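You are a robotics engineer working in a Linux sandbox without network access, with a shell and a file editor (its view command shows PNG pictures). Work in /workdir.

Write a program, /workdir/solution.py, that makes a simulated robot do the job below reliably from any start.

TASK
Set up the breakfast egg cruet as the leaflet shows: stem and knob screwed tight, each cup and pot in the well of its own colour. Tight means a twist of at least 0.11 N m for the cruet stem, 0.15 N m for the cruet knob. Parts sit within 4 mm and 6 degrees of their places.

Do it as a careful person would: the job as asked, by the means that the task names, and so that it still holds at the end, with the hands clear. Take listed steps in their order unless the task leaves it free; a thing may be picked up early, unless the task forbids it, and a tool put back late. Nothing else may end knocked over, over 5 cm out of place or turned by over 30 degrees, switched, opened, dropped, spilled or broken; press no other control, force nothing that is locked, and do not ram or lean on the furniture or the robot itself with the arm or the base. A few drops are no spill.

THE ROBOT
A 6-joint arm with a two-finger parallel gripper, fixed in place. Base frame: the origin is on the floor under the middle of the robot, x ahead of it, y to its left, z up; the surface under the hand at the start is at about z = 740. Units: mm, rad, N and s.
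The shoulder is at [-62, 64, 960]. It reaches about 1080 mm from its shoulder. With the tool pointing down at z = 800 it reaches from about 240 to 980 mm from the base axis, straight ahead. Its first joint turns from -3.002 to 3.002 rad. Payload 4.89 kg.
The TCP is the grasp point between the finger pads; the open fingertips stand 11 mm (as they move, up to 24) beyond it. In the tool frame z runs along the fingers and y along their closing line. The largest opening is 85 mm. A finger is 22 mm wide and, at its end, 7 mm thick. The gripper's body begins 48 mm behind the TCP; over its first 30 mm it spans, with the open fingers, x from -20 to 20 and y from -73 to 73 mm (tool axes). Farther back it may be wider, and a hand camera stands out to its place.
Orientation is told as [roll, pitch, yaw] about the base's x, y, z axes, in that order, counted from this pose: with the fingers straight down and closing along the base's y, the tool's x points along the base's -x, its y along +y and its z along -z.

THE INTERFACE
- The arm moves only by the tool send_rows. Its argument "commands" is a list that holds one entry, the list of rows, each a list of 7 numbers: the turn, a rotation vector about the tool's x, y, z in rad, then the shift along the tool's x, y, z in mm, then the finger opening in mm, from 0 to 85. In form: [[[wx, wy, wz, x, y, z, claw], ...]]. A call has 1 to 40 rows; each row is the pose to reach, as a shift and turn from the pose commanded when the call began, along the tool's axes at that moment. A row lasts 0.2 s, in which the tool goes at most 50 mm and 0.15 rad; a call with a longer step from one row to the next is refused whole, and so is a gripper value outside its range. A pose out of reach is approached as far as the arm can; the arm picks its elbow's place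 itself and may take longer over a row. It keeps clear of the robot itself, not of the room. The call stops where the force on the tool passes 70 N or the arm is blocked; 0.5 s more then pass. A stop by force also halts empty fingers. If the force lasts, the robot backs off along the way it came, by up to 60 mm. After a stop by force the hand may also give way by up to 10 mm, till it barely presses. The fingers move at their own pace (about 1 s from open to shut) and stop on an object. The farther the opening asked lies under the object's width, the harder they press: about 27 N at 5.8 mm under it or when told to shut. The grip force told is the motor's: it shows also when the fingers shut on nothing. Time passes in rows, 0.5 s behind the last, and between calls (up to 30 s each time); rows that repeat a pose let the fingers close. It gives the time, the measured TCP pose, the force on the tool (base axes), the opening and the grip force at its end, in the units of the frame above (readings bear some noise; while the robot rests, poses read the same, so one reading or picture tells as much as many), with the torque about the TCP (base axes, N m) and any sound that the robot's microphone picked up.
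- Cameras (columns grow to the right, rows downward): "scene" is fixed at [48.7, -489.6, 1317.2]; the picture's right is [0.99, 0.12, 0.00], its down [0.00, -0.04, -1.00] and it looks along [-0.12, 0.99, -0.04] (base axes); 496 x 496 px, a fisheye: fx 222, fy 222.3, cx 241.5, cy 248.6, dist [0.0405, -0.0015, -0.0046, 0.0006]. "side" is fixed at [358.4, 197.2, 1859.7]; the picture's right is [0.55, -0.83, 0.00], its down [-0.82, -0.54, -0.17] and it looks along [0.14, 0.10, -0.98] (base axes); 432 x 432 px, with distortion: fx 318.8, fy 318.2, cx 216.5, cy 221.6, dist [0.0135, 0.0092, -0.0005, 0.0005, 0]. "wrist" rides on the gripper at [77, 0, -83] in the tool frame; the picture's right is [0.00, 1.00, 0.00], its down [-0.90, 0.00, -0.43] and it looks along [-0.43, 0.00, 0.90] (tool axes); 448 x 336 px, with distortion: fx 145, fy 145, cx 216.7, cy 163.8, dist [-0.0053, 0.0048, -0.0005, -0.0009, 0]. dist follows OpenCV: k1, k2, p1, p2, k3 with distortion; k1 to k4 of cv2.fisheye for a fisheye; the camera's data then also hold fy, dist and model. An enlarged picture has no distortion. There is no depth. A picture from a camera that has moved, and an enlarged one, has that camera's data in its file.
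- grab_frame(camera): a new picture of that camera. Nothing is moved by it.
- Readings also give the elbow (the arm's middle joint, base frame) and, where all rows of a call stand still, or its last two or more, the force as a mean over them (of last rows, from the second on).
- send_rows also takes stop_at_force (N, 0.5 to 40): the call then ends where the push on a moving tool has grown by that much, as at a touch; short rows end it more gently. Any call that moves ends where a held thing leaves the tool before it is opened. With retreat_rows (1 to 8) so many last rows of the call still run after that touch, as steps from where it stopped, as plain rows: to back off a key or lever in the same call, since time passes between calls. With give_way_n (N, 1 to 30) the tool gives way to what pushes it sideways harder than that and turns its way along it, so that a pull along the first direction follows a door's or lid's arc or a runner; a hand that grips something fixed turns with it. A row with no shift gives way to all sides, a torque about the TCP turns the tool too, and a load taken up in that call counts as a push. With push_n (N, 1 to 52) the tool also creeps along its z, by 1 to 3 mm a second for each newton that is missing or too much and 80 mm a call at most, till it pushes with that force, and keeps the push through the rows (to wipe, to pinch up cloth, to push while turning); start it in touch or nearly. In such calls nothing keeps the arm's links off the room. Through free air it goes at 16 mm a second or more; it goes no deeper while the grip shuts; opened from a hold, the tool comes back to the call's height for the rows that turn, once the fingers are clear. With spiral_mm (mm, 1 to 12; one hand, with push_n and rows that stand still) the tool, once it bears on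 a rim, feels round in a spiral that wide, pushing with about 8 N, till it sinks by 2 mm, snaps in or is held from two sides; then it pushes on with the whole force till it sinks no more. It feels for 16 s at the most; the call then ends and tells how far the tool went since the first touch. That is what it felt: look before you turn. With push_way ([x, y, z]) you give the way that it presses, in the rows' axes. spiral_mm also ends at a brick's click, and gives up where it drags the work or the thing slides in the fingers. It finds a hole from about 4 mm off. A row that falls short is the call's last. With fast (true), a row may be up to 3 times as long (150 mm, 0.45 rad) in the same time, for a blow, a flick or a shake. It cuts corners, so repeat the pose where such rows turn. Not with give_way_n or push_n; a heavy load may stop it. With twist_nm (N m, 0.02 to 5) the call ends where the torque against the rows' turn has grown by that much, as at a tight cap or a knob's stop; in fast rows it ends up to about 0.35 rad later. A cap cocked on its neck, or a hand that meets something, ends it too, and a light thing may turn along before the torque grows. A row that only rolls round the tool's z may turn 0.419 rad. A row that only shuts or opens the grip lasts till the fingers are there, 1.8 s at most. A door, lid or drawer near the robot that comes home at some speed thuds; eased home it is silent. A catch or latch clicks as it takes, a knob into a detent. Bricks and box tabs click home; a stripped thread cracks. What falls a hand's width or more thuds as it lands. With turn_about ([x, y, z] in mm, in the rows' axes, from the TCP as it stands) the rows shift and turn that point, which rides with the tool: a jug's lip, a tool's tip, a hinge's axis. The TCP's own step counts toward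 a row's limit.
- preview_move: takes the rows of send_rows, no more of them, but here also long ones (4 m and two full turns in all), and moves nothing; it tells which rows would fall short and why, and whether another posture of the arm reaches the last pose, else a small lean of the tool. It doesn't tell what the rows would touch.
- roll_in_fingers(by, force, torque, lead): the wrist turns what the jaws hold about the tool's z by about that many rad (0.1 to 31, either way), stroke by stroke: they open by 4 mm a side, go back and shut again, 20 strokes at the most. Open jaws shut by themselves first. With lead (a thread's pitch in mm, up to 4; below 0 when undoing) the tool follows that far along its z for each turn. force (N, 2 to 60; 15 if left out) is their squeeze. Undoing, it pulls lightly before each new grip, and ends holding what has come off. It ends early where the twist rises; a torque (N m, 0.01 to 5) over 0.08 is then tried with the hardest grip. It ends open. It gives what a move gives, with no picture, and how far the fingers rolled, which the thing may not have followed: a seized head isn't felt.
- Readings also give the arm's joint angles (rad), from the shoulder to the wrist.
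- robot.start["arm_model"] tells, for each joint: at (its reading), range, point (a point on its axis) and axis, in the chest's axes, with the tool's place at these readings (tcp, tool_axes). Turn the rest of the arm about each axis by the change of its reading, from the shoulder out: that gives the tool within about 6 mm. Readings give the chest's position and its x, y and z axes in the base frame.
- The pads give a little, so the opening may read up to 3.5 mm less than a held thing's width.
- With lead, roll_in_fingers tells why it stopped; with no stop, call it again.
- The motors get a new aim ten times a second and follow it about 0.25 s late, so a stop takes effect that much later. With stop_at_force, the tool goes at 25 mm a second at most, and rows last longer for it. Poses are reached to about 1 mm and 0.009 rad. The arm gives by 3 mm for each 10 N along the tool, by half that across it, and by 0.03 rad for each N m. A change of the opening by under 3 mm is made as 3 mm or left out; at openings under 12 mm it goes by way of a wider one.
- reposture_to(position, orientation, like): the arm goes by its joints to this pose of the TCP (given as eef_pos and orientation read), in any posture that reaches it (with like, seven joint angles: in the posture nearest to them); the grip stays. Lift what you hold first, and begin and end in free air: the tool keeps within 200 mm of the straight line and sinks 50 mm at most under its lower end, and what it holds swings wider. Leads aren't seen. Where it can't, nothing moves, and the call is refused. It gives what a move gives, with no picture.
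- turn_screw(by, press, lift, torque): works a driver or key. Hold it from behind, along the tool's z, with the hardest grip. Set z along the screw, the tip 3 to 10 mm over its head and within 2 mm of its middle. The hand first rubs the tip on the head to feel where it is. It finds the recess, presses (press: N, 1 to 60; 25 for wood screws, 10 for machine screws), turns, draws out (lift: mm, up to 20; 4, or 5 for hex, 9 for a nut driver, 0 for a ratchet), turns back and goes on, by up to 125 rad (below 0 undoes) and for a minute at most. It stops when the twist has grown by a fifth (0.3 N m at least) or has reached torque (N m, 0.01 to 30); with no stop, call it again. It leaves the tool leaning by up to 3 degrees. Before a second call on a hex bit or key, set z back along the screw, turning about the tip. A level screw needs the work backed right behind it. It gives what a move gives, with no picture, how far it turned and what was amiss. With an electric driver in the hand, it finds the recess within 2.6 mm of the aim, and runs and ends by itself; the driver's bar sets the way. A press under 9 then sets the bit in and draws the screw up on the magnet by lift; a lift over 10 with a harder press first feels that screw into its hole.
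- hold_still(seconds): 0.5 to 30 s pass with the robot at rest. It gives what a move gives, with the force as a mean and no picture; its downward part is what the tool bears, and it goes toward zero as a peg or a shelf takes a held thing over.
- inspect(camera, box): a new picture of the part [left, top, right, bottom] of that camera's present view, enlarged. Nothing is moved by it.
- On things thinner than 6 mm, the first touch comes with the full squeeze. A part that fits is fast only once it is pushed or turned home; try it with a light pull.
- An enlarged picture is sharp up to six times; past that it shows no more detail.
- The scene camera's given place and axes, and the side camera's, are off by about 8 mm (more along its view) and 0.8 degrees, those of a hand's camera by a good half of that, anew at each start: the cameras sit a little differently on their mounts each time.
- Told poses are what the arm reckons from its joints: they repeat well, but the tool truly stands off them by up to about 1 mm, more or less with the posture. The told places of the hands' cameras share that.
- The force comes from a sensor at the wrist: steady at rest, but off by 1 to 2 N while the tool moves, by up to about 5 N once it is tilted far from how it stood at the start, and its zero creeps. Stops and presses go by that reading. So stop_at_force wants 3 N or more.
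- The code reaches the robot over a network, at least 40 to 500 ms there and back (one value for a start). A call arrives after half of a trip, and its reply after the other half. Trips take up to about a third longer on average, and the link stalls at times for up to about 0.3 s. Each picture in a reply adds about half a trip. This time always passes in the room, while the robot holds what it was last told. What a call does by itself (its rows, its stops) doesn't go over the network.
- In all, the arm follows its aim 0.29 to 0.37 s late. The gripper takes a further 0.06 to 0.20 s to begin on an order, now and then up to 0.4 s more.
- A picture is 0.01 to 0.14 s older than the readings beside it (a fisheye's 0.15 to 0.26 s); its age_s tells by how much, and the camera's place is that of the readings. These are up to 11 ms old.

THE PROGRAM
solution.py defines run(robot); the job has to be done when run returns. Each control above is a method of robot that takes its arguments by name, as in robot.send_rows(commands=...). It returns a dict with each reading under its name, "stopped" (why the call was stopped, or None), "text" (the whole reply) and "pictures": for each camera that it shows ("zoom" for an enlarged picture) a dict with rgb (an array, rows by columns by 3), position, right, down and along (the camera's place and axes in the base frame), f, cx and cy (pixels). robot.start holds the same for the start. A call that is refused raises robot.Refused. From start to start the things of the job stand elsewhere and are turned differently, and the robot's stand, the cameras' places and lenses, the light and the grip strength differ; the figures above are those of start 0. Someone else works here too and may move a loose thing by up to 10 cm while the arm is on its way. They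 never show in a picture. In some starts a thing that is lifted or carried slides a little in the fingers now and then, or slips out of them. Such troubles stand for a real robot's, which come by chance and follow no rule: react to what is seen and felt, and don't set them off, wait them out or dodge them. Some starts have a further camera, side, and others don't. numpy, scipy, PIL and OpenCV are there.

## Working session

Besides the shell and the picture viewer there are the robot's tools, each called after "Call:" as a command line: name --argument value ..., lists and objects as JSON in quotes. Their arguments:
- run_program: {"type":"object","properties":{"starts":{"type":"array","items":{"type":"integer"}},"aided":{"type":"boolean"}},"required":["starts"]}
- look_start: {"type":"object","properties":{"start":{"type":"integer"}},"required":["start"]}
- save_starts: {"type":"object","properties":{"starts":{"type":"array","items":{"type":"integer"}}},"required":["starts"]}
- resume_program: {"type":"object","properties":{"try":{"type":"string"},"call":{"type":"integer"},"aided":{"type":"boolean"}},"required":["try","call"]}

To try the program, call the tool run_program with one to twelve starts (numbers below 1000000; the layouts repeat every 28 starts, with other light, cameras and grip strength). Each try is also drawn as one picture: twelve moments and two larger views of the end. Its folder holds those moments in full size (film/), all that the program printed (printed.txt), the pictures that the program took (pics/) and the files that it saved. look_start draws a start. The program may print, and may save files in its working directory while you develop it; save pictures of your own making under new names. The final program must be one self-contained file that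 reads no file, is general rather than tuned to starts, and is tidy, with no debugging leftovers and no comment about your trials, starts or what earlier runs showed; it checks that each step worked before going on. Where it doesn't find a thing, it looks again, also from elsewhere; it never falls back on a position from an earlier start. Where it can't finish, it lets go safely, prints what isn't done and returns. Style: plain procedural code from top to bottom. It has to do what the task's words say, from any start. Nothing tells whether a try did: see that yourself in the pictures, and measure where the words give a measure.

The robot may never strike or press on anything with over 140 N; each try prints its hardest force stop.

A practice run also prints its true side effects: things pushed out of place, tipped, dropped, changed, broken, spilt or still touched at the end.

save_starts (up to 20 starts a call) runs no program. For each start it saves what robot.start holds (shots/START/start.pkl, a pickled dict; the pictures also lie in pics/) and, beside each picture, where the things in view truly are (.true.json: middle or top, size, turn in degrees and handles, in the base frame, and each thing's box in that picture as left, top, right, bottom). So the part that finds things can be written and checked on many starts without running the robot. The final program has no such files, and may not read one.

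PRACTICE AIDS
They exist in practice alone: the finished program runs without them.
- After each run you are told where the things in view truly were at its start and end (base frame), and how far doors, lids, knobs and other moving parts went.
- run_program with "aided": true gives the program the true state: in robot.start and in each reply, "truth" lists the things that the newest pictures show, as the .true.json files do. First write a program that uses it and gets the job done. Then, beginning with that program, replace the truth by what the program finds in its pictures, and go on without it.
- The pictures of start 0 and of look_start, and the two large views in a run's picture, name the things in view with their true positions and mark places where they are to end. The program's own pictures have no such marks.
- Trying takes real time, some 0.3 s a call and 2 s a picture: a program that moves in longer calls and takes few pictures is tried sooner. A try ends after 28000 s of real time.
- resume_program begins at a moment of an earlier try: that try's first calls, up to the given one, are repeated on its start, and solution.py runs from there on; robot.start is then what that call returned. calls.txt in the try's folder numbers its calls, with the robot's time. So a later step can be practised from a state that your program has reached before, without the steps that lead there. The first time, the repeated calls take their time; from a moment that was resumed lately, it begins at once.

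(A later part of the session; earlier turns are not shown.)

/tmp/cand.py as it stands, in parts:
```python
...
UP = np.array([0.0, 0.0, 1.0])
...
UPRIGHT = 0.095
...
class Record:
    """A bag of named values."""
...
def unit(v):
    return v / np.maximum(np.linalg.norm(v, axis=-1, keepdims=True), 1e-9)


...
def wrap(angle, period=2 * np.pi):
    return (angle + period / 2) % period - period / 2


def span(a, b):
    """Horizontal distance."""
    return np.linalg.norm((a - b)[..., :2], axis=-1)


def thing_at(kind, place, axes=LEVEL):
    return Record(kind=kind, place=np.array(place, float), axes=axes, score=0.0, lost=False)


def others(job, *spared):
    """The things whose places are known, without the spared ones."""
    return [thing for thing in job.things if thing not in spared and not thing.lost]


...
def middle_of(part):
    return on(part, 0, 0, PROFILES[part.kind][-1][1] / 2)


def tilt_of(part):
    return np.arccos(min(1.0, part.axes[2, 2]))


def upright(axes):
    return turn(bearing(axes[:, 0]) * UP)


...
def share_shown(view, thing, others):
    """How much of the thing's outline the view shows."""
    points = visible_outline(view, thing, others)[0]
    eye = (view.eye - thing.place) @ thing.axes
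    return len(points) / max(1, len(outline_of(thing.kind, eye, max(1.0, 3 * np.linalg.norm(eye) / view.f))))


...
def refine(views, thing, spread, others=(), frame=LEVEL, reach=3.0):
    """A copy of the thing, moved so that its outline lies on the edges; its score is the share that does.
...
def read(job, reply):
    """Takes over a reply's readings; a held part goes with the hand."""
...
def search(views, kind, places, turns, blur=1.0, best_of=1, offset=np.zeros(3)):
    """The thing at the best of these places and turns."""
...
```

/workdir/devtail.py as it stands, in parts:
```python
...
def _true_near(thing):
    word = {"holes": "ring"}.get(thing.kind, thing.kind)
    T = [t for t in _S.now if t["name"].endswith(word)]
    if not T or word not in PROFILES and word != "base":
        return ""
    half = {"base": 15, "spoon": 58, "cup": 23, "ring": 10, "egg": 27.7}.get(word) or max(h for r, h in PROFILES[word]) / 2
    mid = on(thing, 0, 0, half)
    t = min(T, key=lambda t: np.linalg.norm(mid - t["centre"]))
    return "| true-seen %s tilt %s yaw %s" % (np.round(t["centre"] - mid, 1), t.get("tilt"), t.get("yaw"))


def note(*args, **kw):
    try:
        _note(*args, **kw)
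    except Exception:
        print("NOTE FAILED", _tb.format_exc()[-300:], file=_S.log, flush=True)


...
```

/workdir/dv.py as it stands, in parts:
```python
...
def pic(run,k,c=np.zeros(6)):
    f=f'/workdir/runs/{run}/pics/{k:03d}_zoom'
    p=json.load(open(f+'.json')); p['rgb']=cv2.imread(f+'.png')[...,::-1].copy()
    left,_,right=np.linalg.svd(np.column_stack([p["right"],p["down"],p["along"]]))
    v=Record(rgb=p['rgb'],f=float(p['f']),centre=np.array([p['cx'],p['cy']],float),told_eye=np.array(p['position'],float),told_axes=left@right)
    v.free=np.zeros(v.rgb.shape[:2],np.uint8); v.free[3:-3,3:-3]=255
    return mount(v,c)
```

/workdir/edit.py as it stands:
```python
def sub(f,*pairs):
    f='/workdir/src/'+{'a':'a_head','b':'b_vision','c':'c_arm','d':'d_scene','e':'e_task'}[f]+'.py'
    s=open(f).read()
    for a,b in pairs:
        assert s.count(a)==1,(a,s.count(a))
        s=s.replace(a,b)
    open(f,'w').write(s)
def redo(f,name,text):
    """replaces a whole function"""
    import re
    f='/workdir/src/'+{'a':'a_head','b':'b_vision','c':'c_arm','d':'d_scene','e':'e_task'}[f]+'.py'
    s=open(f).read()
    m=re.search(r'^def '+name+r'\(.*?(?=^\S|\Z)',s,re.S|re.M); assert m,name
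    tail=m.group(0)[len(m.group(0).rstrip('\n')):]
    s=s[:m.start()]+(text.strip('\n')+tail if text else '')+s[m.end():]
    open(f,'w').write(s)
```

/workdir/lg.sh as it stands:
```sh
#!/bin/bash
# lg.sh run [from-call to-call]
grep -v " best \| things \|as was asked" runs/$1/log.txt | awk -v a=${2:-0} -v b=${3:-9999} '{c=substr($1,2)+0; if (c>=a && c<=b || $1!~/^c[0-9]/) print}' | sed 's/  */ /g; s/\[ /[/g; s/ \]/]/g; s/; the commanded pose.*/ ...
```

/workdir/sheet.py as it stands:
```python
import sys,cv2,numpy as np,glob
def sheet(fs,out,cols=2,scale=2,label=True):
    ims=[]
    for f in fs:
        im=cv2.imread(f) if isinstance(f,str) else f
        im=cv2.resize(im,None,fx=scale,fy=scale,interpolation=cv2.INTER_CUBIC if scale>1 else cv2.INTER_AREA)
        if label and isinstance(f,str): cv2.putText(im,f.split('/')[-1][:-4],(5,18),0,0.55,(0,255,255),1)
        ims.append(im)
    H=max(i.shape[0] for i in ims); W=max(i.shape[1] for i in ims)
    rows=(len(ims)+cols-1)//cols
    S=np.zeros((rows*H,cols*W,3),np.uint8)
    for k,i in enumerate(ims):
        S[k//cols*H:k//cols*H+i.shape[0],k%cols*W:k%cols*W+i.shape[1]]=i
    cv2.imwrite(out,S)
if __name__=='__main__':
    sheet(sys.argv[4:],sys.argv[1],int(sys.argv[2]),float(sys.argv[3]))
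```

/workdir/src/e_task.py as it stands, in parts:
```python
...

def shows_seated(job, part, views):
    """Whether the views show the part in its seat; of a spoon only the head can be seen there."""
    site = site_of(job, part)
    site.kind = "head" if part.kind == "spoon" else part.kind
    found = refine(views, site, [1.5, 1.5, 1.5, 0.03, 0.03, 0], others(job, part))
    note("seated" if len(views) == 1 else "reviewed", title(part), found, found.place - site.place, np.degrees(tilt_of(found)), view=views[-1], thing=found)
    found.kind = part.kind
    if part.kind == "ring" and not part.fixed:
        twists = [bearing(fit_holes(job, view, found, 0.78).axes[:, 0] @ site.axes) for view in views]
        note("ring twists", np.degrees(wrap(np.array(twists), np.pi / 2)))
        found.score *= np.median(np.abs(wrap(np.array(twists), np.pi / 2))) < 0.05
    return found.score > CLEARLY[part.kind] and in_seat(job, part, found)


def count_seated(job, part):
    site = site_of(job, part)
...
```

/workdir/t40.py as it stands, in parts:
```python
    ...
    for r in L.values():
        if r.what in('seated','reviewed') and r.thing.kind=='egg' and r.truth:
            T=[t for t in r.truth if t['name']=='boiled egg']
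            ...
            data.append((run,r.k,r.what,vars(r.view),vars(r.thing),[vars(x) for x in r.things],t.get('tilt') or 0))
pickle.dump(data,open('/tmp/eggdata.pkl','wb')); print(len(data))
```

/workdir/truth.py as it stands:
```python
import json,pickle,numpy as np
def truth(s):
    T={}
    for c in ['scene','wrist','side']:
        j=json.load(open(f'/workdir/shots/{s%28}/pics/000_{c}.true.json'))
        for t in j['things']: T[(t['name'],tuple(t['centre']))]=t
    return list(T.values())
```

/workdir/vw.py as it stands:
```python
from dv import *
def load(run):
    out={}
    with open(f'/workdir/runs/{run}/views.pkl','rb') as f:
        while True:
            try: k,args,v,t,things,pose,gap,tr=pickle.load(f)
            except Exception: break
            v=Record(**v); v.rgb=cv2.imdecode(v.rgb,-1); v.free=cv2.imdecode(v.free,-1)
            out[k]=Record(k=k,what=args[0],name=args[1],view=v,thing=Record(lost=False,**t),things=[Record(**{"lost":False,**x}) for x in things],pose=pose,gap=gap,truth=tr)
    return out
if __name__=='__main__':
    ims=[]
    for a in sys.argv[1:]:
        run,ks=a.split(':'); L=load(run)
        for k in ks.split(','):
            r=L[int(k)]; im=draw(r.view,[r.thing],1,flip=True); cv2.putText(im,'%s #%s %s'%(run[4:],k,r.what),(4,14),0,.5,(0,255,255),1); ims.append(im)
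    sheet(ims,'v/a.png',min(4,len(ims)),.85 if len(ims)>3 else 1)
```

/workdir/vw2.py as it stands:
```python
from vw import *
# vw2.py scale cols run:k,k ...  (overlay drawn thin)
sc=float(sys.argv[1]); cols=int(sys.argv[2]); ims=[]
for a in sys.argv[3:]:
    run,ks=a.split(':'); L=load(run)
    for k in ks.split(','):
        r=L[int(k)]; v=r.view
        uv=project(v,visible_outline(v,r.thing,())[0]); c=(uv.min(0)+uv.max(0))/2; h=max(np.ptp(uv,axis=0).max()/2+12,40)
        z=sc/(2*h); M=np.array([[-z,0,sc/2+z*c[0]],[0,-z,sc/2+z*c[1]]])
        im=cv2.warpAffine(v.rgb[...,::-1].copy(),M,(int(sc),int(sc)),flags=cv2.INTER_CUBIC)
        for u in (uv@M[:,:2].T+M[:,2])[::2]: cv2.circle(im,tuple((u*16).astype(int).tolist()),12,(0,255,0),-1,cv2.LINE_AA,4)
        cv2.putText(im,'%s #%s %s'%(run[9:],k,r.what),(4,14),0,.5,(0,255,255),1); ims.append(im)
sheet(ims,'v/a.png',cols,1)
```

```bash
cd /workdir; export OMP_NUM_THREADS=1 OPENBLAS_NUM_THREADS=1; ls runs/029_start144/pics | tail -4; cat runs/029_start144/pics/$(ls runs/029_start144/pics | grep json | tail -1); cat > t42.py <<'EOF'
from dv import *
import os
data=pickle.load(open('/tmp/eggdata.pkl','rb'))
rows=[]; cache={}; keep=[]
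for run,k,what,v,th,things,tilt in data:
    if what!='reviewed' or int(run[:3])<20: continue
    v=Record(**v); th=Record(**th); oth=[Record(**x) for x in things]; oth=[o for o in oth if not(o.kind=='egg' and span(o.place,th.place)<15)]
    if run not in cache:
        cache[run]=[(int(os.path.basename(f).split('_')[0]),json.load(open(f))) for f in sorted(glob.glob(f'runs/{run}/pics/*_zoom.json'))]
    P=cache[run]
    idx=[i for i,(n,p) in enumerate(P) if np.allclose(p['position'],v.told_eye,atol=.06) and abs(p['cx']-v.centre[0])<.1 and abs(p['cy']-v.centre[1])<.1]
    if not idx: continue
    i=idx[0]
    # station groups
    def group(i):
        j=i
        while j>0 and np.allclose(P[j-1][1]['position'],P[i][1]['position'],atol=.5): j-=1
        return j
    g=group(i); off=i-g; g2=group(g-1); g1=group(g2-1)
    if g-g2!=g2-g1 or g-g2<=off: continue
    c=np.r_[(v.eye-v.told_eye)@v.told_axes,Rotation.from_matrix(v.told_axes.T@v.axes).as_rotvec()]
    V=[pic(run,P[g1+off][0],c),pic(run,P[g2+off][0],c),v]
    base=thing_at('egg',middle_of(th)-27.75*UP,upright(th.axes))
    a=refine(V,base,[1.5,1.5,1.5,.03,.03,0],oth); b=refine(V,base,[4,4,1.5,.15,.15,0],oth)
    rows.append([tilt]+[x for f in (a,b) for x in(np.degrees(tilt_of(f)),f.score)])
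    if tilt>1 or rows[-1][3]>4: print(run,k,what,np.array(rows[-1]))
R=np.array(rows); Z=R[R[:,0]==0]; print(len(Z)); print(np.percentile(Z,[0,1,5,50,90,99,100],axis=0))
EOF
time python3 t42.py
```

```text
594_zoom.json
594_zoom.png
595_zoom.json
595_zoom.png
{"position": [473.4, 410.9, 1081.4], "right": [0.9737, 0.2279, -0.0033], "down": [0.2068, -0.8775, 0.4328], "along": [0.0957, -0.4221, -0.9015], "f": 843.7, "cx": 180.9, "cy": 10.5, "age_s": 0.04}020_start60 240 reviewed [0.   1.19 0.67 4.57 0.79]
020_start68 140 reviewed [0.   1.5  0.61 4.72 0.72]
020_start68 142 reviewed [5.   1.02 0.69 4.51 0.77]
020_start69 120 reviewed [0.   0.52 0.76 5.07 0.75]
020_start72 117 reviewed [0.   1.43 0.67 4.77 0.73]
020_start76 167 reviewed [0.   1.57 0.66 4.2  0.69]
020_start77 213 reviewed [0.   1.97 0.68 5.25 0.79]
020_start79 81 reviewed [25.    0.31  0.39  4.39  0.55]
020_start79 105 reviewed [0.   1.15 0.79 4.32 0.85]
020_start79 171 reviewed [0.   1.21 0.67 5.84 0.77]
023_start103 98 reviewed [0.   2.03 0.75 4.19 0.77]
023_start108 120 reviewed [0.   2.19 0.75 4.43 0.84]
023_start109 93 reviewed [0.   0.69 0.68 4.54 0.72]
023_start109 95 reviewed [0.   0.78 0.6  5.71 0.69]
023_start109 96 reviewed [0.   1.49 0.6  4.2  0.65]
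023_start110 100 reviewed [0.   0.74 0.67 5.06 0.72]
023_start110 102 reviewed [0.   1.26 0.66 5.1  0.72]
023_start110 103 reviewed [0.   1.35 0.64 4.2  0.76]
023_start111 97 reviewed [0.   1.35 0.67 4.93 0.77]
023_start84 90 reviewed [0.   2.06 0.74 4.45 0.78]
023_start84 117 reviewed [0.   1.25 0.75 4.22 0.82]
023_start88 95 reviewed [0.   2.02 0.72 4.45 0.78]
023_start94 113 reviewed [0.   1.68 0.65 5.37 0.77]
023_start94 115 reviewed [0.   1.03 0.65 4.65 0.65]
023_start96 109 reviewed [0.   1.35 0.84 4.45 0.86]
024_start112 138 reviewed [79.    0.12  0.39  2.79  0.36]
024_start112 173 reviewed [0.   1.04 0.64 4.86 0.73]
024_start113 191 reviewed [0.   2.25 0.86 4.07 0.89]
024_start114 126 reviewed [0.   2.09 0.77 4.02 0.82]
024_start116 162 reviewed [0.   1.46 0.69 4.44 0.76]
024_start116 163 reviewed [0.   0.97 0.62 4.69 0.67]
024_start116 196 reviewed [0.   1.11 0.67 4.94 0.75]
024_start117 144 reviewed [0.   1.89 0.81 4.38 0.84]
024_start118 112 reviewed [0.   1.54 0.68 4.94 0.75]
024_start118 113 reviewed [34.    0.1   0.33  2.1   0.4 ]
024_start118 154 reviewed [0.   2.07 0.69 4.25 0.75]
024_start120 178 reviewed [0.   0.98 0.63 4.04 0.63]
029_start127 101 reviewed [0.   1.82 0.82 4.12 0.85]
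029_start136 143 reviewed [0.   1.74 0.76 4.2  0.81]
029_start137 113 reviewed [0.   0.89 0.7  4.02 0.75]
029_start138 125 reviewed [0.   1.33 0.63 4.47 0.68]
029_start138 126 reviewed [0.   1.69 0.71 4.17 0.78]
029_start142 105 reviewed [0.   1.39 0.63 4.39 0.75]
029_start143 111 reviewed [0.   1.09 0.71 4.06 0.75]
029_start143 113 reviewed [0.   1.79 0.69 8.65 0.47]
029_start144 118 reviewed [8.   1.25 0.72 5.32 0.77]
029_start144 120 reviewed [0.   1.56 0.74 4.3  0.9 ]
216
[[0.   0.05 0.58 0.21 0.47]
 [0.   0.08 0.6  0.25 0.61]
 [0.   0.16 0.62 0.6  0.64]
 [0.   0.76 0.77 2.77 0.78]
 [0.   1.59 0.91 4.44 0.91]
 [0.   2.18 0.95 5.66 0.96]
 [0.   2.32 0.97 8.65 0.96]]
real	0m55.245s
user	0m45.330s
sys	0m0.640s
```

```bash
cd /workdir; export OMP_NUM_THREADS=1 OPENBLAS_NUM_THREADS=1; python3 - <<'EOF'
s=open('t42.py').read()
s=s.replace("""    rows.append([tilt]+[x for f in (a,b) for x in(np.degrees(tilt_of(f)),f.score)])
    if tilt>1 or rows[-1][3]>4: print(run,k,what,np.array(rows[-1]))""",
"""    F=[refine([w],a,[4,4,1.5,.15,.15,0],oth) for w in V]; S=np.array([share_shown(w,a,oth) for w in V]); Q=np.array([f.score for f in F])
    A=np.array([f.axes[:,2] for f in F]); deg=lambda x: np.degrees(np.arccos(unit(x)[2]))
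    rows.append([tilt,a.score,deg(A.mean(0)),deg((S*Q)**2@A),deg(A[(S*Q).argmax()]),deg(np.median(A,0)),(S*Q).max()])
    if tilt>1 or max(rows[-1][2:6])>4.5: print(run,k,what,np.array(rows[-1]),S,Q,np.degrees(A[:,:2]).ravel())""")
open('t43.py','w').write(s)
EOF
time python3 t43.py
```

```text
020_start68 142 reviewed [5.   0.69 4.85 4.66 3.72 4.79 0.68] [0.79 0.74 0.51] [0.86 0.92 0.94] [-5.15  0.68 -3.65  0.7  -4.73  3.89]
020_start79 81 reviewed [25.    0.39  5.18  5.34  5.79  5.35  0.57] [0.67 0.68 0.69] [0.78 0.61 0.82] [ 2.49 -5.33 -1.57 -4.36  0.24 -5.77]
023_start99 109 reviewed [0.   0.78 2.25 2.54 5.43 0.78 0.67] [0.82 0.72 0.51] [0.82 0.9  0.86] [-5.4  -0.51 -0.29 -0.39 -0.68  3.15]
024_start112 138 reviewed [79.    0.39  1.06  0.9   0.8   0.81  0.44] [0.9 1.  1. ] [0.35 0.41 0.44] [-0.76  2.25 -0.99  0.27 -0.66 -0.44]
024_start118 113 reviewed [34.    0.33  2.62  3.86  6.52  2.76  0.64] [0.7  0.69 0.63] [0.92 0.69 0.46] [ 5.09 -4.05 -2.66 -2.44  1.27 -0.42]
029_start144 118 reviewed [8.   0.72 6.78 6.36 5.4  6.29 0.8 ] [0.81 0.55 0.68] [0.99 0.98 0.97] [-2.71 -4.66 -5.33 -6.84 -4.06 -4.78]
216
[[0.   0.58 0.15 0.01 0.13 0.08 0.56]
 [0.   0.6  0.23 0.15 0.18 0.14 0.59]
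 [0.   0.62 0.39 0.35 0.27 0.3  0.63]
 [0.   0.77 1.6  1.25 1.05 1.51 0.71]
 [0.   0.91 2.73 2.18 2.09 3.15 0.82]
 [0.   0.95 3.66 2.64 3.34 3.74 0.9 ]
 [0.   0.97 3.93 3.24 5.43 3.95 0.96]]
real	1m15.934s
user	1m14.994s
sys	0m0.505s
```

```bash
cd /workdir; cat > /tmp/x.py <<'EOF'
from edit import *
sub('e',
("""def shows_seated(job, part, views):
""",
'''def lean_in(views, egg, things):
    """An egg's tilt, which changes its outline so little that each view has to be fitted by itself."""
    fits = [refine([view], egg, [4, 4, 1.5, 0.15, 0.15, 0], things) for view in views]
    weights = [(fit.score * share_shown(view, fit, things)) ** 2 + 1e-6 for view, fit in zip(views, fits)]
    return np.linalg.norm(np.average([fit.axes[:2, 2] for fit in fits], axis=0, weights=weights))


def shows_seated(job, part, views):
'''),
("""        found.score *= np.median(np.abs(wrap(np.array(twists), np.pi / 2))) < 0.05
""",
"""        found.score *= np.median(np.abs(wrap(np.array(twists), np.pi / 2))) < 0.05
    if part.kind == "egg":
        note("egg lean", np.degrees(lean_in(views, found, others(job, part))))
        found.score *= lean_in(views, found, others(job, part)) < UPRIGHT
"""))
EOF
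python3 -c "import sys; sys.path.insert(0,'/workdir'); exec(open('/tmp/x.py').read())"; ./lg.sh 029_start136 140 420 | grep -v "close2\|close3\|board\|reviewed" | cut -c1-190 | head -70
```

```text
c143 t568 closed red cup Grip(height=31, width=50, skew=0) 0.00 [0.61 0.45 -0.47 0 0] [-1.5 0.2 -0.2] False 
c143 t568 BAD GRIP red cup 0.00 None 
c154 t592 close red cup <cup [625.1 520.2 738.8] yaw 90.0 s 0.81> 0.60 #16 | [0.7 0 1.2] tilt 0 yaw 90.0
c157 t611 confirm red cup <cup [625.2 519.5 739.9] yaw 90.0 s 0.66> [-0.09 -0.52 -0.14] [-0.35 0.77 -0.31] #19 | [0.8 0.5 0.1] tilt 0 yaw 90.0
c160 t619 closed red cup Grip(height=31, width=50, skew=0) 50.10 [0.2 0.01 0.28 0 0] [-0.8 0.8 -0.2] False 
c161 t619 taken red cup <cup [625.9 519.9 739.9] yaw 90.0 s 0.60> [-0.55 -0.33 0] #20 | [0.1 0.1 0.1] tilt 0 yaw 90.0
c162 t622 draw out [0 0 0 0 0] 24.43 
c165 t630 hold red cup 49.50 0.61 [0 -0.2 0] 0.57 [0 -0.2 -0.3] #21 | [-0.1 0.2 0.4] tilt 0 yaw 80.0
c168 t637 lowered red cup 0.16 [0.61 0.22 0.16 0 0] [-0.7 1 -0.2] 49.50 
c171 t641 seated red cup <cup [572.6 202.8 749.4] yaw 42.0 s 0.68> [-0.57 -0.65 -0.65] 2.02 #23 | [0.1 0.4 0.7] tilt 0 yaw 80.0
c174 t648 confirm yellow cup <cup [385.5 424.3 739.7] yaw 0.0 s 0.64> [0 0.37 -0.34] [-0.31 0.17 -0.92] #24 | [0.5 -0.3 0.3] tilt 0 yaw -81.0
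c177 t656 closed yellow cup Grip(height=31, width=50, skew=0) 50.10 [-0.05 -0.33 0.38 0 0] [-1 0.4 0.2] False 
c178 t656 taken yellow cup <cup [385.7 424.5 739.7] yaw 0.0 s 0.52> [-0.34 0.2 0] #25 | [0.3 -0.5 0.3] tilt 0 yaw -81.0
c179 t659 draw out [0 0 0 0 0] 24.39 
c182 t669 hold yellow cup 50.10 0.50 [0 0.1 0] 0.46 [0 0.1 0] #26 | [-0.4 0 0.7] tilt 0 yaw 39.0
c185 t676 lowered yellow cup -0.34 [0.06 0.13 -0.34 0 0] [-0.1 1.1 0.4] 50.10 
c188 t680 seated yellow cup <cup [659.6 280.7 749.3] yaw 42.0 s 0.70> [0.53 -0.43 -0.66] 1.47 #28 | [-0.2 0.9 0.7] tilt 0 yaw 39.0
c191 t689 confirm green cup <cup [424.7 790.6 739.9] yaw 0.0 s 0.51> [0.27 2.86 -0.1] [-0.3 -0.18 -0.58] #29 | [0.3 0.4 0.1] tilt 0 yaw -179.0
c194 t697 closed green cup Grip(height=31, width=50, skew=0) 50.10 [0.19 -0.4 0.44 0 0] [-0.7 0.9 -0.5] False 
c195 t697 taken green cup <cup [425.4 790.7 739.9] yaw 0.0 s 0.56> [-0.44 -0.28 0] #30 | [-0.4 0.3 0.1] tilt 0 yaw -179.0
c196 t699 draw out [0 0 0 0 0] 24.87 
c199 t709 hold green cup 50.10 0.52 [0 0 0] 0.47 [0 -0.1 0.4] #31 | [-0.1 0.4 -0.2] tilt 0 yaw 135.0
c204 t719 lowered green cup 0.00 [0.19 -0.15 0 0 0] [-0.3 1.2 -0.6] 50.10 
c207 t723 seated green cup <cup [505.5 277.5 749.3] yaw 42.1 s 0.69> [-0.34 -0.27 -0.69] 1.36 #33 | [0 0.4 0.7] tilt 0 yaw 135.0
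c209 t728 confirm blue cup <cup [538.3 442.8 739.8] yaw 0.0 s 0.63> [-0.44 0.76 -0.2] [-0.23 -0.08 0.42] #34 | [0.7 0.2 0.2] tilt 0 yaw 131.0
c212 t736 closed blue cup Grip(height=31, width=50, skew=0) 50.10 [0.05 0.12 -0.25 0 0] [-0.5 0.9 0] False 
c213 t736 taken blue cup <cup [538.7 442.8 739.8] yaw 0.0 s 0.49> [-0.38 -0.24 0] #35 | [0.3 0.2 0.2] tilt 0 yaw 131.0
c214 t738 draw out [0 0 0 0 0] 25.26 
c215 t741 !! send_rows stopped in row 6: the held thing left the tool
c216 t742 LOST blue cup 0.00 [544.2 436 860.3 0.37 0.08] 
c216 t742 STUCK install blue cup it slipped out of the fingers 
c249 t789 close blue cup <cup [494.9 476.3 761.3] yaw 149.4 s 0.18> 61.14 #45 
c256 t819 wide blue cup [544.37 435.87 740] (0.74, array([512., 530., 766])) (0.58, array([513., 528., 767])) (0.33, array([511., 519., 770])) #48 
c263 t848 close blue cup <cup [511.9 529.2 785.1] yaw 53.7 s 0.62> 176.94 #49 
c266 t871 confirm blue cup <cup [511.6 530.3 785.3] yaw 53.8 s 0.51> [-0.25 1.07 0.23] [-0.09 -0.36 0.37] #52 
c269 t879 closed blue cup Grip(height=31, width=50, skew=0) 49.50 [0.35 0.3 -0.02 0 0] [0 2.5 -1.7] False 
c270 t881 draw out [0 0 0 0 0] 20.93 
c273 t891 hold blue cup 49.50 0.18 [0 0 0] 0.25 [0 -0.1 14.9] SLID #53 | [0.4 -0.3 14.9] tilt 103 yaw 138.0
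c278 t902 lowered blue cup -10.46 [0.48 -0.13 -10.46 0 0] [0.2 0.7 0.5] 49.50 
c289 t926 close blue cup <cup [801.5 -25.5 738.9] yaw 161.4 s 0.42> 1.07 #54 | [0.1 0.6 1.2] tilt 0 yaw -12.0
c297 t956 close blue cup <cup [802.1 -25.4 738.1] yaw 90.0 s 0.48> 0.64 #57 | [0 0.6 1.9] tilt 0 yaw -12.0
c304 t986 wide blue cup [749.25 -6.38 740] (0.5, array([802., -26., 771])) (0.39, array([796., -22., 766])) (0.3, array([806., -25., 759])) #60 | [-0.1 1.1 -7.8] tilt 0 yaw -12.0
c311 t1011 close blue cup <cup [801.9 -25.3 738.8] yaw 90.0 s 0.50> 0.59 #61 | [0.1 0.6 1.2] tilt 0 yaw -12.0
c318 t1041 wide blue cup [862.02 -0.87 740] (0.41, array([803., -22., 771])) (0.26, array([805., -21., 768])) (0.23, array([798., -28., 761])) #64 | [-1.1 -2.5 -7.5] tilt 0 yaw -12.0
c326 t1068 wide blue cup [582.02 -0.87 740] (-0.0, array([502., 180., 764])) (-0.0, array([528., 150., 767])) (-0.0, array([551., 147., 768])) #65 | [71.1 24.5 8.6] tilt 0 yaw 80.0
c333 t1093 wide blue cup [862.02 -280.87 740] (-0.0, array([724., -233., 756])) (0.0, array([731., -240., 756])) (-0.0, array([855., -352., 756])) #66 | [78.1 207.6 7.1] tilt 0 yaw -12.0
c340 t1119 wide blue cup [862.02 279.13 740] (0.0, array([729., 386., 756])) (-0.0, array([754., 243., 758])) (-0.0, array([833., 334., 756])) #67 | [-70.1 -104.2 16.8] tilt 0 yaw 39.0
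c348 t1147 wide blue cup [582.02 -280.87 740] (-0.0, array([602., -130., 757])) (-0.0, array([729., -261., 759])) (-0.0, array([429., -198., 757])) #68 | [200 105.1 6.3] tilt 0 yaw -12.0
c357 t1176 wide blue cup [582.02 279.13 740] (0.23, array([592., 354., 779])) (-0.0, array([587., 212., 757])) (-0.0, array([734., 222., 756])) #69 | [66.7 -71.5 -5.7] tilt 0 yaw 39.0
c365 t1205 wide blue cup [1142.02 -0.87 740] (-0.0, array([1019., 102., 755])) (-0.0, array([1010., 111., 756])) (-0.0, array([1023., 99., 756])) #70 | [-216.8 -126.9 7.7] tilt 0 yaw -12.0
c372 t1230 wide blue cup [1142.02 279.13 740] (-0.0, array([1017., 117., 761])) (-0.0, array([1207., 421., 786])) (-0.0, array([1230., 439., 759])) #71 | [-215.1 -141.8 2.1] tilt 0 yaw -12.0
c381 t1258 wide blue cup [302.02 -280.87 740] (-0.0, array([276., -214., 754])) (-0.0, array([260., -221., 758])) (-0.0, array([232., -179., 757])) #72 | [296.8 417.9 18.7] tilt 0 yaw 80.0
c389 t1286 wide blue cup [302.02 279.13 740] (-0.0, array([449., 245., 762])) (-0.0, array([450., 234., 756])) (-0.0, array([447., 254., 769])) #73 | [56.7 32.9 10.6] tilt 0 yaw 135.0
c396 t1311 wide blue cup [582.02 559.13 740] (0.23, array([586., 392., 784])) (-0.0, array([482., 544., 756])) (-0.0, array([487., 543., 757])) #74 | [72.9 -110.1 -10.7] tilt 0 yaw 39.0
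c403 t1339 wide blue cup [302.02 559.13 740] (-0.0, array([454., 540., 765])) (-0.0, array([459., 542., 758])) (-0.0, array([376., 682., 770])) #75 | [52 -261.8 8.2] tilt 0 yaw 135.0
c410 t1364 wide blue cup [582.02 839.13 740] (-0.0, array([725., 778., 762])) (-0.0, array([648., 695., 756])) (-0.0, array([732., 784., 758])) #76 | [-65.9 -495.8 11.4] tilt 0 yaw 39.0
c419 t1395 wide blue cup [22.02 559.13 740] (0.0, array([123., 679., 755])) (0.0, array([137., 693., 755])) (0.0, array([147., 702., 755])) #77 | [382.9 -400.5 17.7] tilt 0 yaw 135.0
```

```bash
cd /workdir; ./lg.sh 029_start138 330 440 | grep -v "close2\|close3\|board\|reviewed" | cut -c1-190 | head -50; for s in 127 134 135 136 137 138 139 140 141 142 143 144; do tail -1 runs/029_start$s/log.txt; done
```

```text
c331 t1099 lowered egg 4.29 [0.38 0.15 4.29 0 0] [0.3 0.4 0.4] 41.00 
c335 t1104 seated egg <egg [543.5 215.9 777] yaw 38.8 s 0.99> [0.34 0.83 0.52] 0.23 #66 | [0.4 0.1 -0.7] tilt 0 yaw 22.0
c338 t1112 confirm egg <egg [577.3 67.3 740.1] yaw 0.0 s 0.96> [0.47 -0.15 0.14] [0.1 0.3 -0.36] #67 | [-0.3 -0.3 0.2] tilt 0 yaw 60.0
c341 t1120 closed egg Grip(height=20, width=42, skew=0) 42.10 [0.25 0.49 0.16 0 0] [0.6 0.4 0.9] False 
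c342 t1120 taken egg <egg [576.9 68.1 740.1] yaw 0.0 s 0.84> [0.58 0.13 0] #68 | [0.1 -0.1 0.2] tilt 0 yaw 61.0
c343 t1123 draw out [0 0 0 0 0] 25.02 
c345 t1128 hold egg 42.10 0.93 [0 0.1 0] 0.77 [0 0.1 -0.5] #69 | [0.8 0.4 0.1] tilt 1 yaw 83.0
c346 t1128 support yellow cup <cup [390.1 220.7 749.8] yaw 38.8 s 0.50> [0.09 0.61 -0.18] #70 | [0.9 -0.7 0.2] tilt 0 yaw -36.0
c348 t1135 lowered egg 4.12 [0.74 -0.14 4.12 0 0] [0.4 0.2 0.9] 42.10 
c352 t1140 seated egg <egg [391 220.5 776.5] yaw 38.8 s 0.96> [0.96 -0.25 0.2] 0.44 #71 | [0 -0.3 -0.2] tilt 0 yaw 86.0
c355 t1149 confirm egg <egg [902 33.2 740] yaw 0.0 s 0.01> [-4.56 1.77 0] [0 -0.1 0.09] #72 | [-71 50.8 -6.7] tilt 96 yaw -117.0
c364 t1170 close egg <egg [821.3 86.4 762.3] yaw 52.4 s 0.25> 69.92 #73 | [-11 13.5 -10.8] tilt 96 yaw -117.0
c372 t1202 wide egg [906.58 31.47 740] (0.96, array([831., 84., 761])) (0.64, array([831., 86., 762])) (0.49, array([783., 162., 765])) #76 | [0.1 -0.3 0.3] tilt 96 yaw -117.0
c380 t1230 close egg <egg [808.1 100.3 761.3] yaw 55.2 s 0.94> 91.64 #77 | [0.2 -0.5 0.5] tilt 96 yaw -117.0
c382 t1250 confirm egg <egg [808.3 100.3 761.3] yaw 55.3 s 0.75> [0.25 -0.03 0.04] [0.09 0.32 -0.36] #80 | [-0.1 -0.5 0.5] tilt 96 yaw -117.0
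c385 t1260 closed egg Grip(height=20, width=42, skew=0) 42.10 [0.23 -0.01 -0.12 0 0] [0.3 0.4 0.3] False 
c386 t1262 draw out [0 0 0 0 0] 25.52 
c389 t1270 hold egg 42.10 0.69 [0 0.4 0] 0.64 [0 0.4 -0.1] #81 | [0.7 -0.3 0.5] tilt 100 yaw -75.0
c391 t1278 lowered egg -0.41 [-0.31 0.36 -0.41 0 0] [0.3 0.5 0.6] 42.10 
c401 t1301 close egg <egg [503.2 485.1 761] yaw 93.2 s 0.94> 90.78 #82 | [0.1 0.3 0.4] tilt 96 yaw -80.0
c405 t1330 confirm egg <egg [503.3 484.8 761.1] yaw 93.5 s 0.56> [0.12 -0.36 0.08] [0.02 0.31 -0.35] #85 | [0 0.6 0.3] tilt 96 yaw -80.0
c408 t1339 closed egg Grip(height=20, width=42, skew=0) 41.00 [-0.08 -0.18 0.01 0 0] [-0.7 0.1 -1.9] False 
c409 t1342 draw out [0 0 0 0 0] 25.97 
c413 t1354 hold egg 41.00 0.34 [0 -0.2 0] 0.64 [0 0.3 -1.8] #86 | [-0.6 -0.2 0.2] tilt 5 yaw 78.0
c415 t1361 lowered egg -0.03 [-0.26 -0.27 -0.03 0 0] [-0.8 1 -1.9] 41.00 
c425 t1384 close egg <egg [452.8 473.7 739.4] yaw 90.0 s 0.96> 0.62 #87 | [-0.5 -0.5 0.9] tilt 0 yaw 77.0
c427 t1402 confirm egg <egg [452.4 473.9 740.1] yaw 90.0 s 0.96> [-0.2 0.35 0.11] [0.12 0.29 -0.35] #90 | [-0.4 -0.9 0.2] tilt 0 yaw 77.0
c430 t1410 closed egg Grip(height=20, width=42, skew=0) 41.80 [0.07 -0.02 0.09 0 0] [0.3 0.3 0.4] False 
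c431 t1410 taken egg <egg [452.1 473.7 740.1] yaw 90.0 s 0.83> [0.35 0.07 0] #91 | [-0.1 0.3 0.2] tilt 0 yaw 78.0
c432 t1412 draw out [0 0 0 0 0] 25.00 
c435 t1421 hold egg 41.80 0.80 [0 -0.1 0] 0.83 [0 -0.2 0.5] #92 | [-0.7 0 -0.3] tilt 0 yaw -42.0
c436 t1421 support red cup <cup [480.5 293.5 749.9] yaw 38.8 s 0.60> [0.01 0.8 -0.08] #93 | [-0.5 -0.5 0.1] tilt 0 yaw 172.0
c438 t1429 lowered egg 3.99 [-0.02 0.14 3.99 0 0] [0.3 0 0.5] 41.80 
c468 t1310 end; real seconds 4362.03 cpu 127.08 
c477 t1178 end; real seconds 4139.93 cpu 97.73 
c533 t1330 end; real seconds 4713.59 cpu 109.20 
c710 t1974 end; real seconds 5845.32 cpu 276.27 
c507 t1243 end; real seconds 4367.48 cpu 111.78 
c584 t1691 end; real seconds 5620.12 cpu 240.00 
c581 t1511 end; real seconds 4942.44 cpu 166.77 
c446 t1089 end; real seconds 3862.36 cpu 95.60 
c457 t1146 end; real seconds 4266.91 cpu 94.33 
c512 t1287 end; real seconds 4401.80 cpu 143.94 
c518 t1309 end; real seconds 4455.67 cpu 170.47 
c553 t1329 end; real seconds 4560.97 cpu 108.99 
```

```bash
cd /workdir; python3 vw2.py 420 3 029_start136:54,55,56,61,62,63; for d in runs/02[0-9]*; do [ -s $d/truths.txt ] && grep -H -E " close [a-z]" $d/log.txt; done | sed 's/  */ /g; s/runs.//; s/.log.txt//; s/| true-seen/|/; s/\[ /[/g' > /tmp/close.txt; python3 - <<'EOF'
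import re,numpy as np
good=[];bad=[]
for l in open('/tmp/close.txt'):
    m=re.search(r'close (.*?) <.* s (-?[\d.]+)>.*?(\| \[(.*?)\] tilt (\S+))?\s*(yaw \S+)?$',l)
    s=float(m[2]); 
    if m[4] is None: bad.append((s,m[1],'?',l[:18])); continue
    e=np.linalg.norm([float(x) for x in m[4].split()])
    (good if e<7 else bad).append((s,m[1],round(e),l[:18]))
print(len(good),len(bad)); print(sorted(good)[:25]); print(sorted(bad)[::-1][:45])
EOF
```

```text
187 244
[(0.0, 'blue cup', 1, '020_start80:c742 t'), (0.27, 'green cup', 5, '020_start60:c729 t'), (0.27, 'green cup', 6, '020_start60:c600 t'), (0.3, 'green cup', 6, '020_start60:c861 t'), (0.4, 'green cup', 2, '020_start71:c226 t'), (0.42, 'blue cup', 1, '029_start136:c289 '), (0.48, 'blue cup', 2, '029_start136:c297 '), (0.5, 'black pot', 0, '024_start113:c425 '), (0.5, 'blue cup', 1, '029_start136:c311 '), (0.52, 'egg', 3, '020_start63:c756 t'), (0.52, 'spoon', 1, '024_start120:c1278'), (0.53, 'blue cup', 1, '020_start76:c310 t'), (0.54, 'egg', 3, '020_start79:c495 t'), (0.54, 'red cup', 2, '020_start68:c180 t'), (0.54, 'spoon', 0, '024_start120:c1098'), (0.56, 'blue cup', 1, '024_start112:c258 '), (0.56, 'blue cup', 2, '020_start65:c286 t'), (0.56, 'egg', 3, '020_start63:c479 t'), (0.58, 'blue cup', 1, '024_start112:c266 '), (0.59, 'black pot', 2, '020_start76:c456 t'), (0.6, 'black pot', 2, '020_start76:c481 t'), (0.61, 'black pot', 2, '020_start76:c427 t'), (0.61, 'egg', 3, '020_start69:c800 t'), (0.61, 'spoon', 2, '024_start120:c1644'), (0.62, 'black pot', 2, '020_start63:c335 t')]Traceback (most recent call last):
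  File "<stdin>", line 9, in <module>
TypeError: '<' not supported between instances of 'str' and 'int'
```

View /workdir/v/a.png

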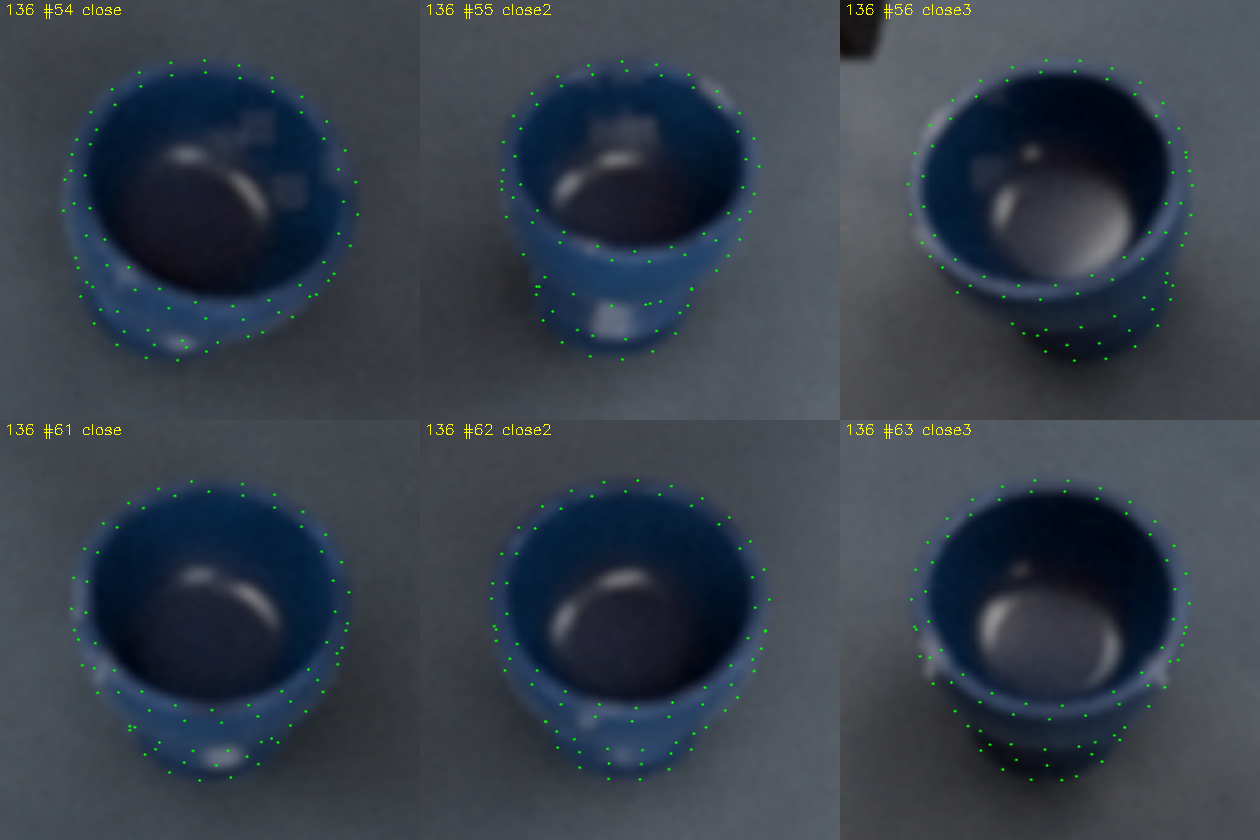

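```bash
cd /workdir; python3 - <<'EOF'
import re,numpy as np
good=[];bad=[]
for l in open('/tmp/close.txt'):
    m=re.search(r'close (.*?) <.* s (-?[\d.]+)>.*?(\| \[(.*?)\] tilt (\S+))?\s*(yaw \S+)?$',l)
    s=float(m[2]); 
    if m[4] is None: bad.append((s,m[1],-1,l[:18])); continue
    e=np.linalg.norm([float(x) for x in m[4].split()])
    (good if e<7 else bad).append((s,m[1],round(e),l[:18]))
for b in [b for b in sorted(bad)[::-1] if b[0]<0.56 and b[0]>0.33]: print(b)
EOF
```

```text
(0.55, 'spoon', 155, '020_start68:c653 t')
(0.55, 'spoon', 11, '020_start60:c1252 ')
(0.55, 'knob', -1, '020_start77:c141 t')
(0.55, 'egg', 237, '020_start69:c780 t')
(0.55, 'egg', 195, '020_start69:c836 t')
(0.54, 'knob', -1, '020_start77:c126 t')
(0.54, 'egg', 238, '020_start69:c829 t')
(0.54, 'egg', 10, '020_start72:c334 t')
(0.53, 'spoon', 287, '024_start120:c1135')
(0.53, 'knob', -1, '023_start94:c195 t')
(0.53, 'knob', -1, '023_start102:c118 ')
(0.52, 'knob', -1, '020_start77:c161 t')
(0.51, 'yellow cup', 9, '024_start118:c1237')
(0.51, 'spoon', 210, '020_start77:c803 t')
(0.51, 'egg', 278, '020_start69:c890 t')
(0.51, 'egg', 202, '020_start69:c821 t')
(0.5, 'yellow cup', 11, '024_start118:c1382')
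(0.5, 'yellow cup', 10, '024_start118:c1098')
(0.5, 'spoon', 218, '020_start77:c735 t')
(0.5, 'spoon', 112, '020_start71:c1271 ')
(0.5, 'knob', -1, '020_start77:c175 t')
(0.49, 'spoon', 281, '024_start120:c1197')
(0.49, 'spoon', 212, '020_start77:c689 t')
(0.48, 'yellow cup', 9, '024_start118:c1534')
(0.48, 'spoon', 212, '020_start77:c754 t')
(0.47, 'red cup', 9, '024_start120:c211 ')
(0.47, 'egg', 278, '020_start69:c1075 ')
(0.47, 'egg', 207, '020_start69:c700 t')
(0.47, 'egg', 202, '020_start69:c1006 ')
(0.46, 'white pot', 328, '020_start60:c1049 ')
(0.46, 'spoon', 301, '024_start120:c1316')
(0.46, 'spoon', 282, '024_start120:c1143')
(0.46, 'spoon', 102, '020_start71:c1279 ')
(0.46, 'spoon', 51, '020_start77:c665 t')
(0.46, 'spoon', 23, '020_start60:c1237 ')
(0.46, 'egg', 202, '020_start69:c772 t')
(0.46, 'black pot', 219, '024_start113:c448 ')
(0.45, 'spoon', 109, '020_start77:c852 t')
(0.45, 'spoon', 107, '020_start79:c808 t')
(0.45, 'spoon', 100, '020_start68:c638 t')
(0.45, 'spoon', 60, '024_start120:c1158')
(0.45, 'knob', -1, '023_start108:c115 ')
(0.44, 'spoon', 220, '020_start77:c699 t')
(0.44, 'spoon', 214, '020_start77:c830 t')
(0.44, 'spoon', 195, '020_start77:c681 t')
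(0.44, 'knob', -1, '020_start69:c122 t')
(0.44, 'egg', 202, '020_start69:c732 t')
(0.43, 'white pot', 96, '020_start60:c1009 ')
(0.43, 'red cup', 183, '024_start115:c263 ')
(0.42, 'yellow cup', 14, '024_start118:c956 ')
(0.42, 'white pot', 95, '020_start60:c420 t')
(0.42, 'white pot', 87, '020_start60:c406 t')
(0.42, 'white pot', 85, '020_start60:c993 t')
(0.42, 'spoon', 17, '020_start71:c1254 ')
(0.42, 'egg', 9, '023_start96:c356 t')
(0.41, 'spoon', 109, '020_start77:c845 t')
(0.41, 'spoon', 102, '020_start77:c784 t')
(0.41, 'egg', 315, '020_start63:c570 t')
(0.4, 'white pot', 318, '020_start60:c452 t')
(0.4, 'spoon', 109, '020_start77:c769 t')
(0.4, 'spoon', 50, '020_start77:c714 t')
(0.39, 'spoon', 274, '020_start77:c874 t')
(0.39, 'spoon', 220, '020_start77:c721 t')
(0.39, 'spoon', 110, '020_start77:c819 t')
(0.39, 'egg', 392, '020_start63:c679 t')
(0.39, 'blue cup', 114, '020_start71:c715 t')
(0.39, 'blue cup', 97, '020_start80:c756 t')
(0.38, 'white pot', 17, '029_start139:c248 ')
(0.38, 'spoon', 35, '020_start79:c750 t')
(0.38, 'blue cup', 110, '020_start71:c1022 ')
(0.37, 'white pot', 374, '020_start60:c1041 ')
(0.37, 'stem', -1, '024_start113:c74 t')
(0.37, 'egg', 86, '020_start63:c577 t')
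(0.37, 'egg', 19, '029_start142:c287 ')
(0.37, 'blue cup', 92, '024_start120:c317 ')
(0.37, 'black pot', 17, '020_start77:c420 t')
(0.36, 'spoon', 70, '024_start120:c1166')
(0.36, 'knob', -1, '020_start69:c195 t')
(0.36, 'egg', 411, '020_start63:c662 t')
(0.36, 'blue cup', 110, '020_start71:c879 t')
(0.35, 'yellow cup', 241, '024_start118:c1443')
(0.35, 'spoon', 62, '024_start120:c1112')
(0.35, 'red cup', 152, '020_start80:c533 t')
(0.35, 'red cup', 151, '020_start80:c217 t')
(0.35, 'egg', 470, '020_start69:c906 t')
(0.35, 'egg', 387, '020_start63:c601 t')
(0.34, 'spoon', 74, '024_start120:c1294')
(0.34, 'red cup', 22, '024_start115:c317 ')
(0.34, 'red cup', 21, '020_start80:c354 t')
(0.34, 'red cup', 21, '020_start80:c189 t')
```

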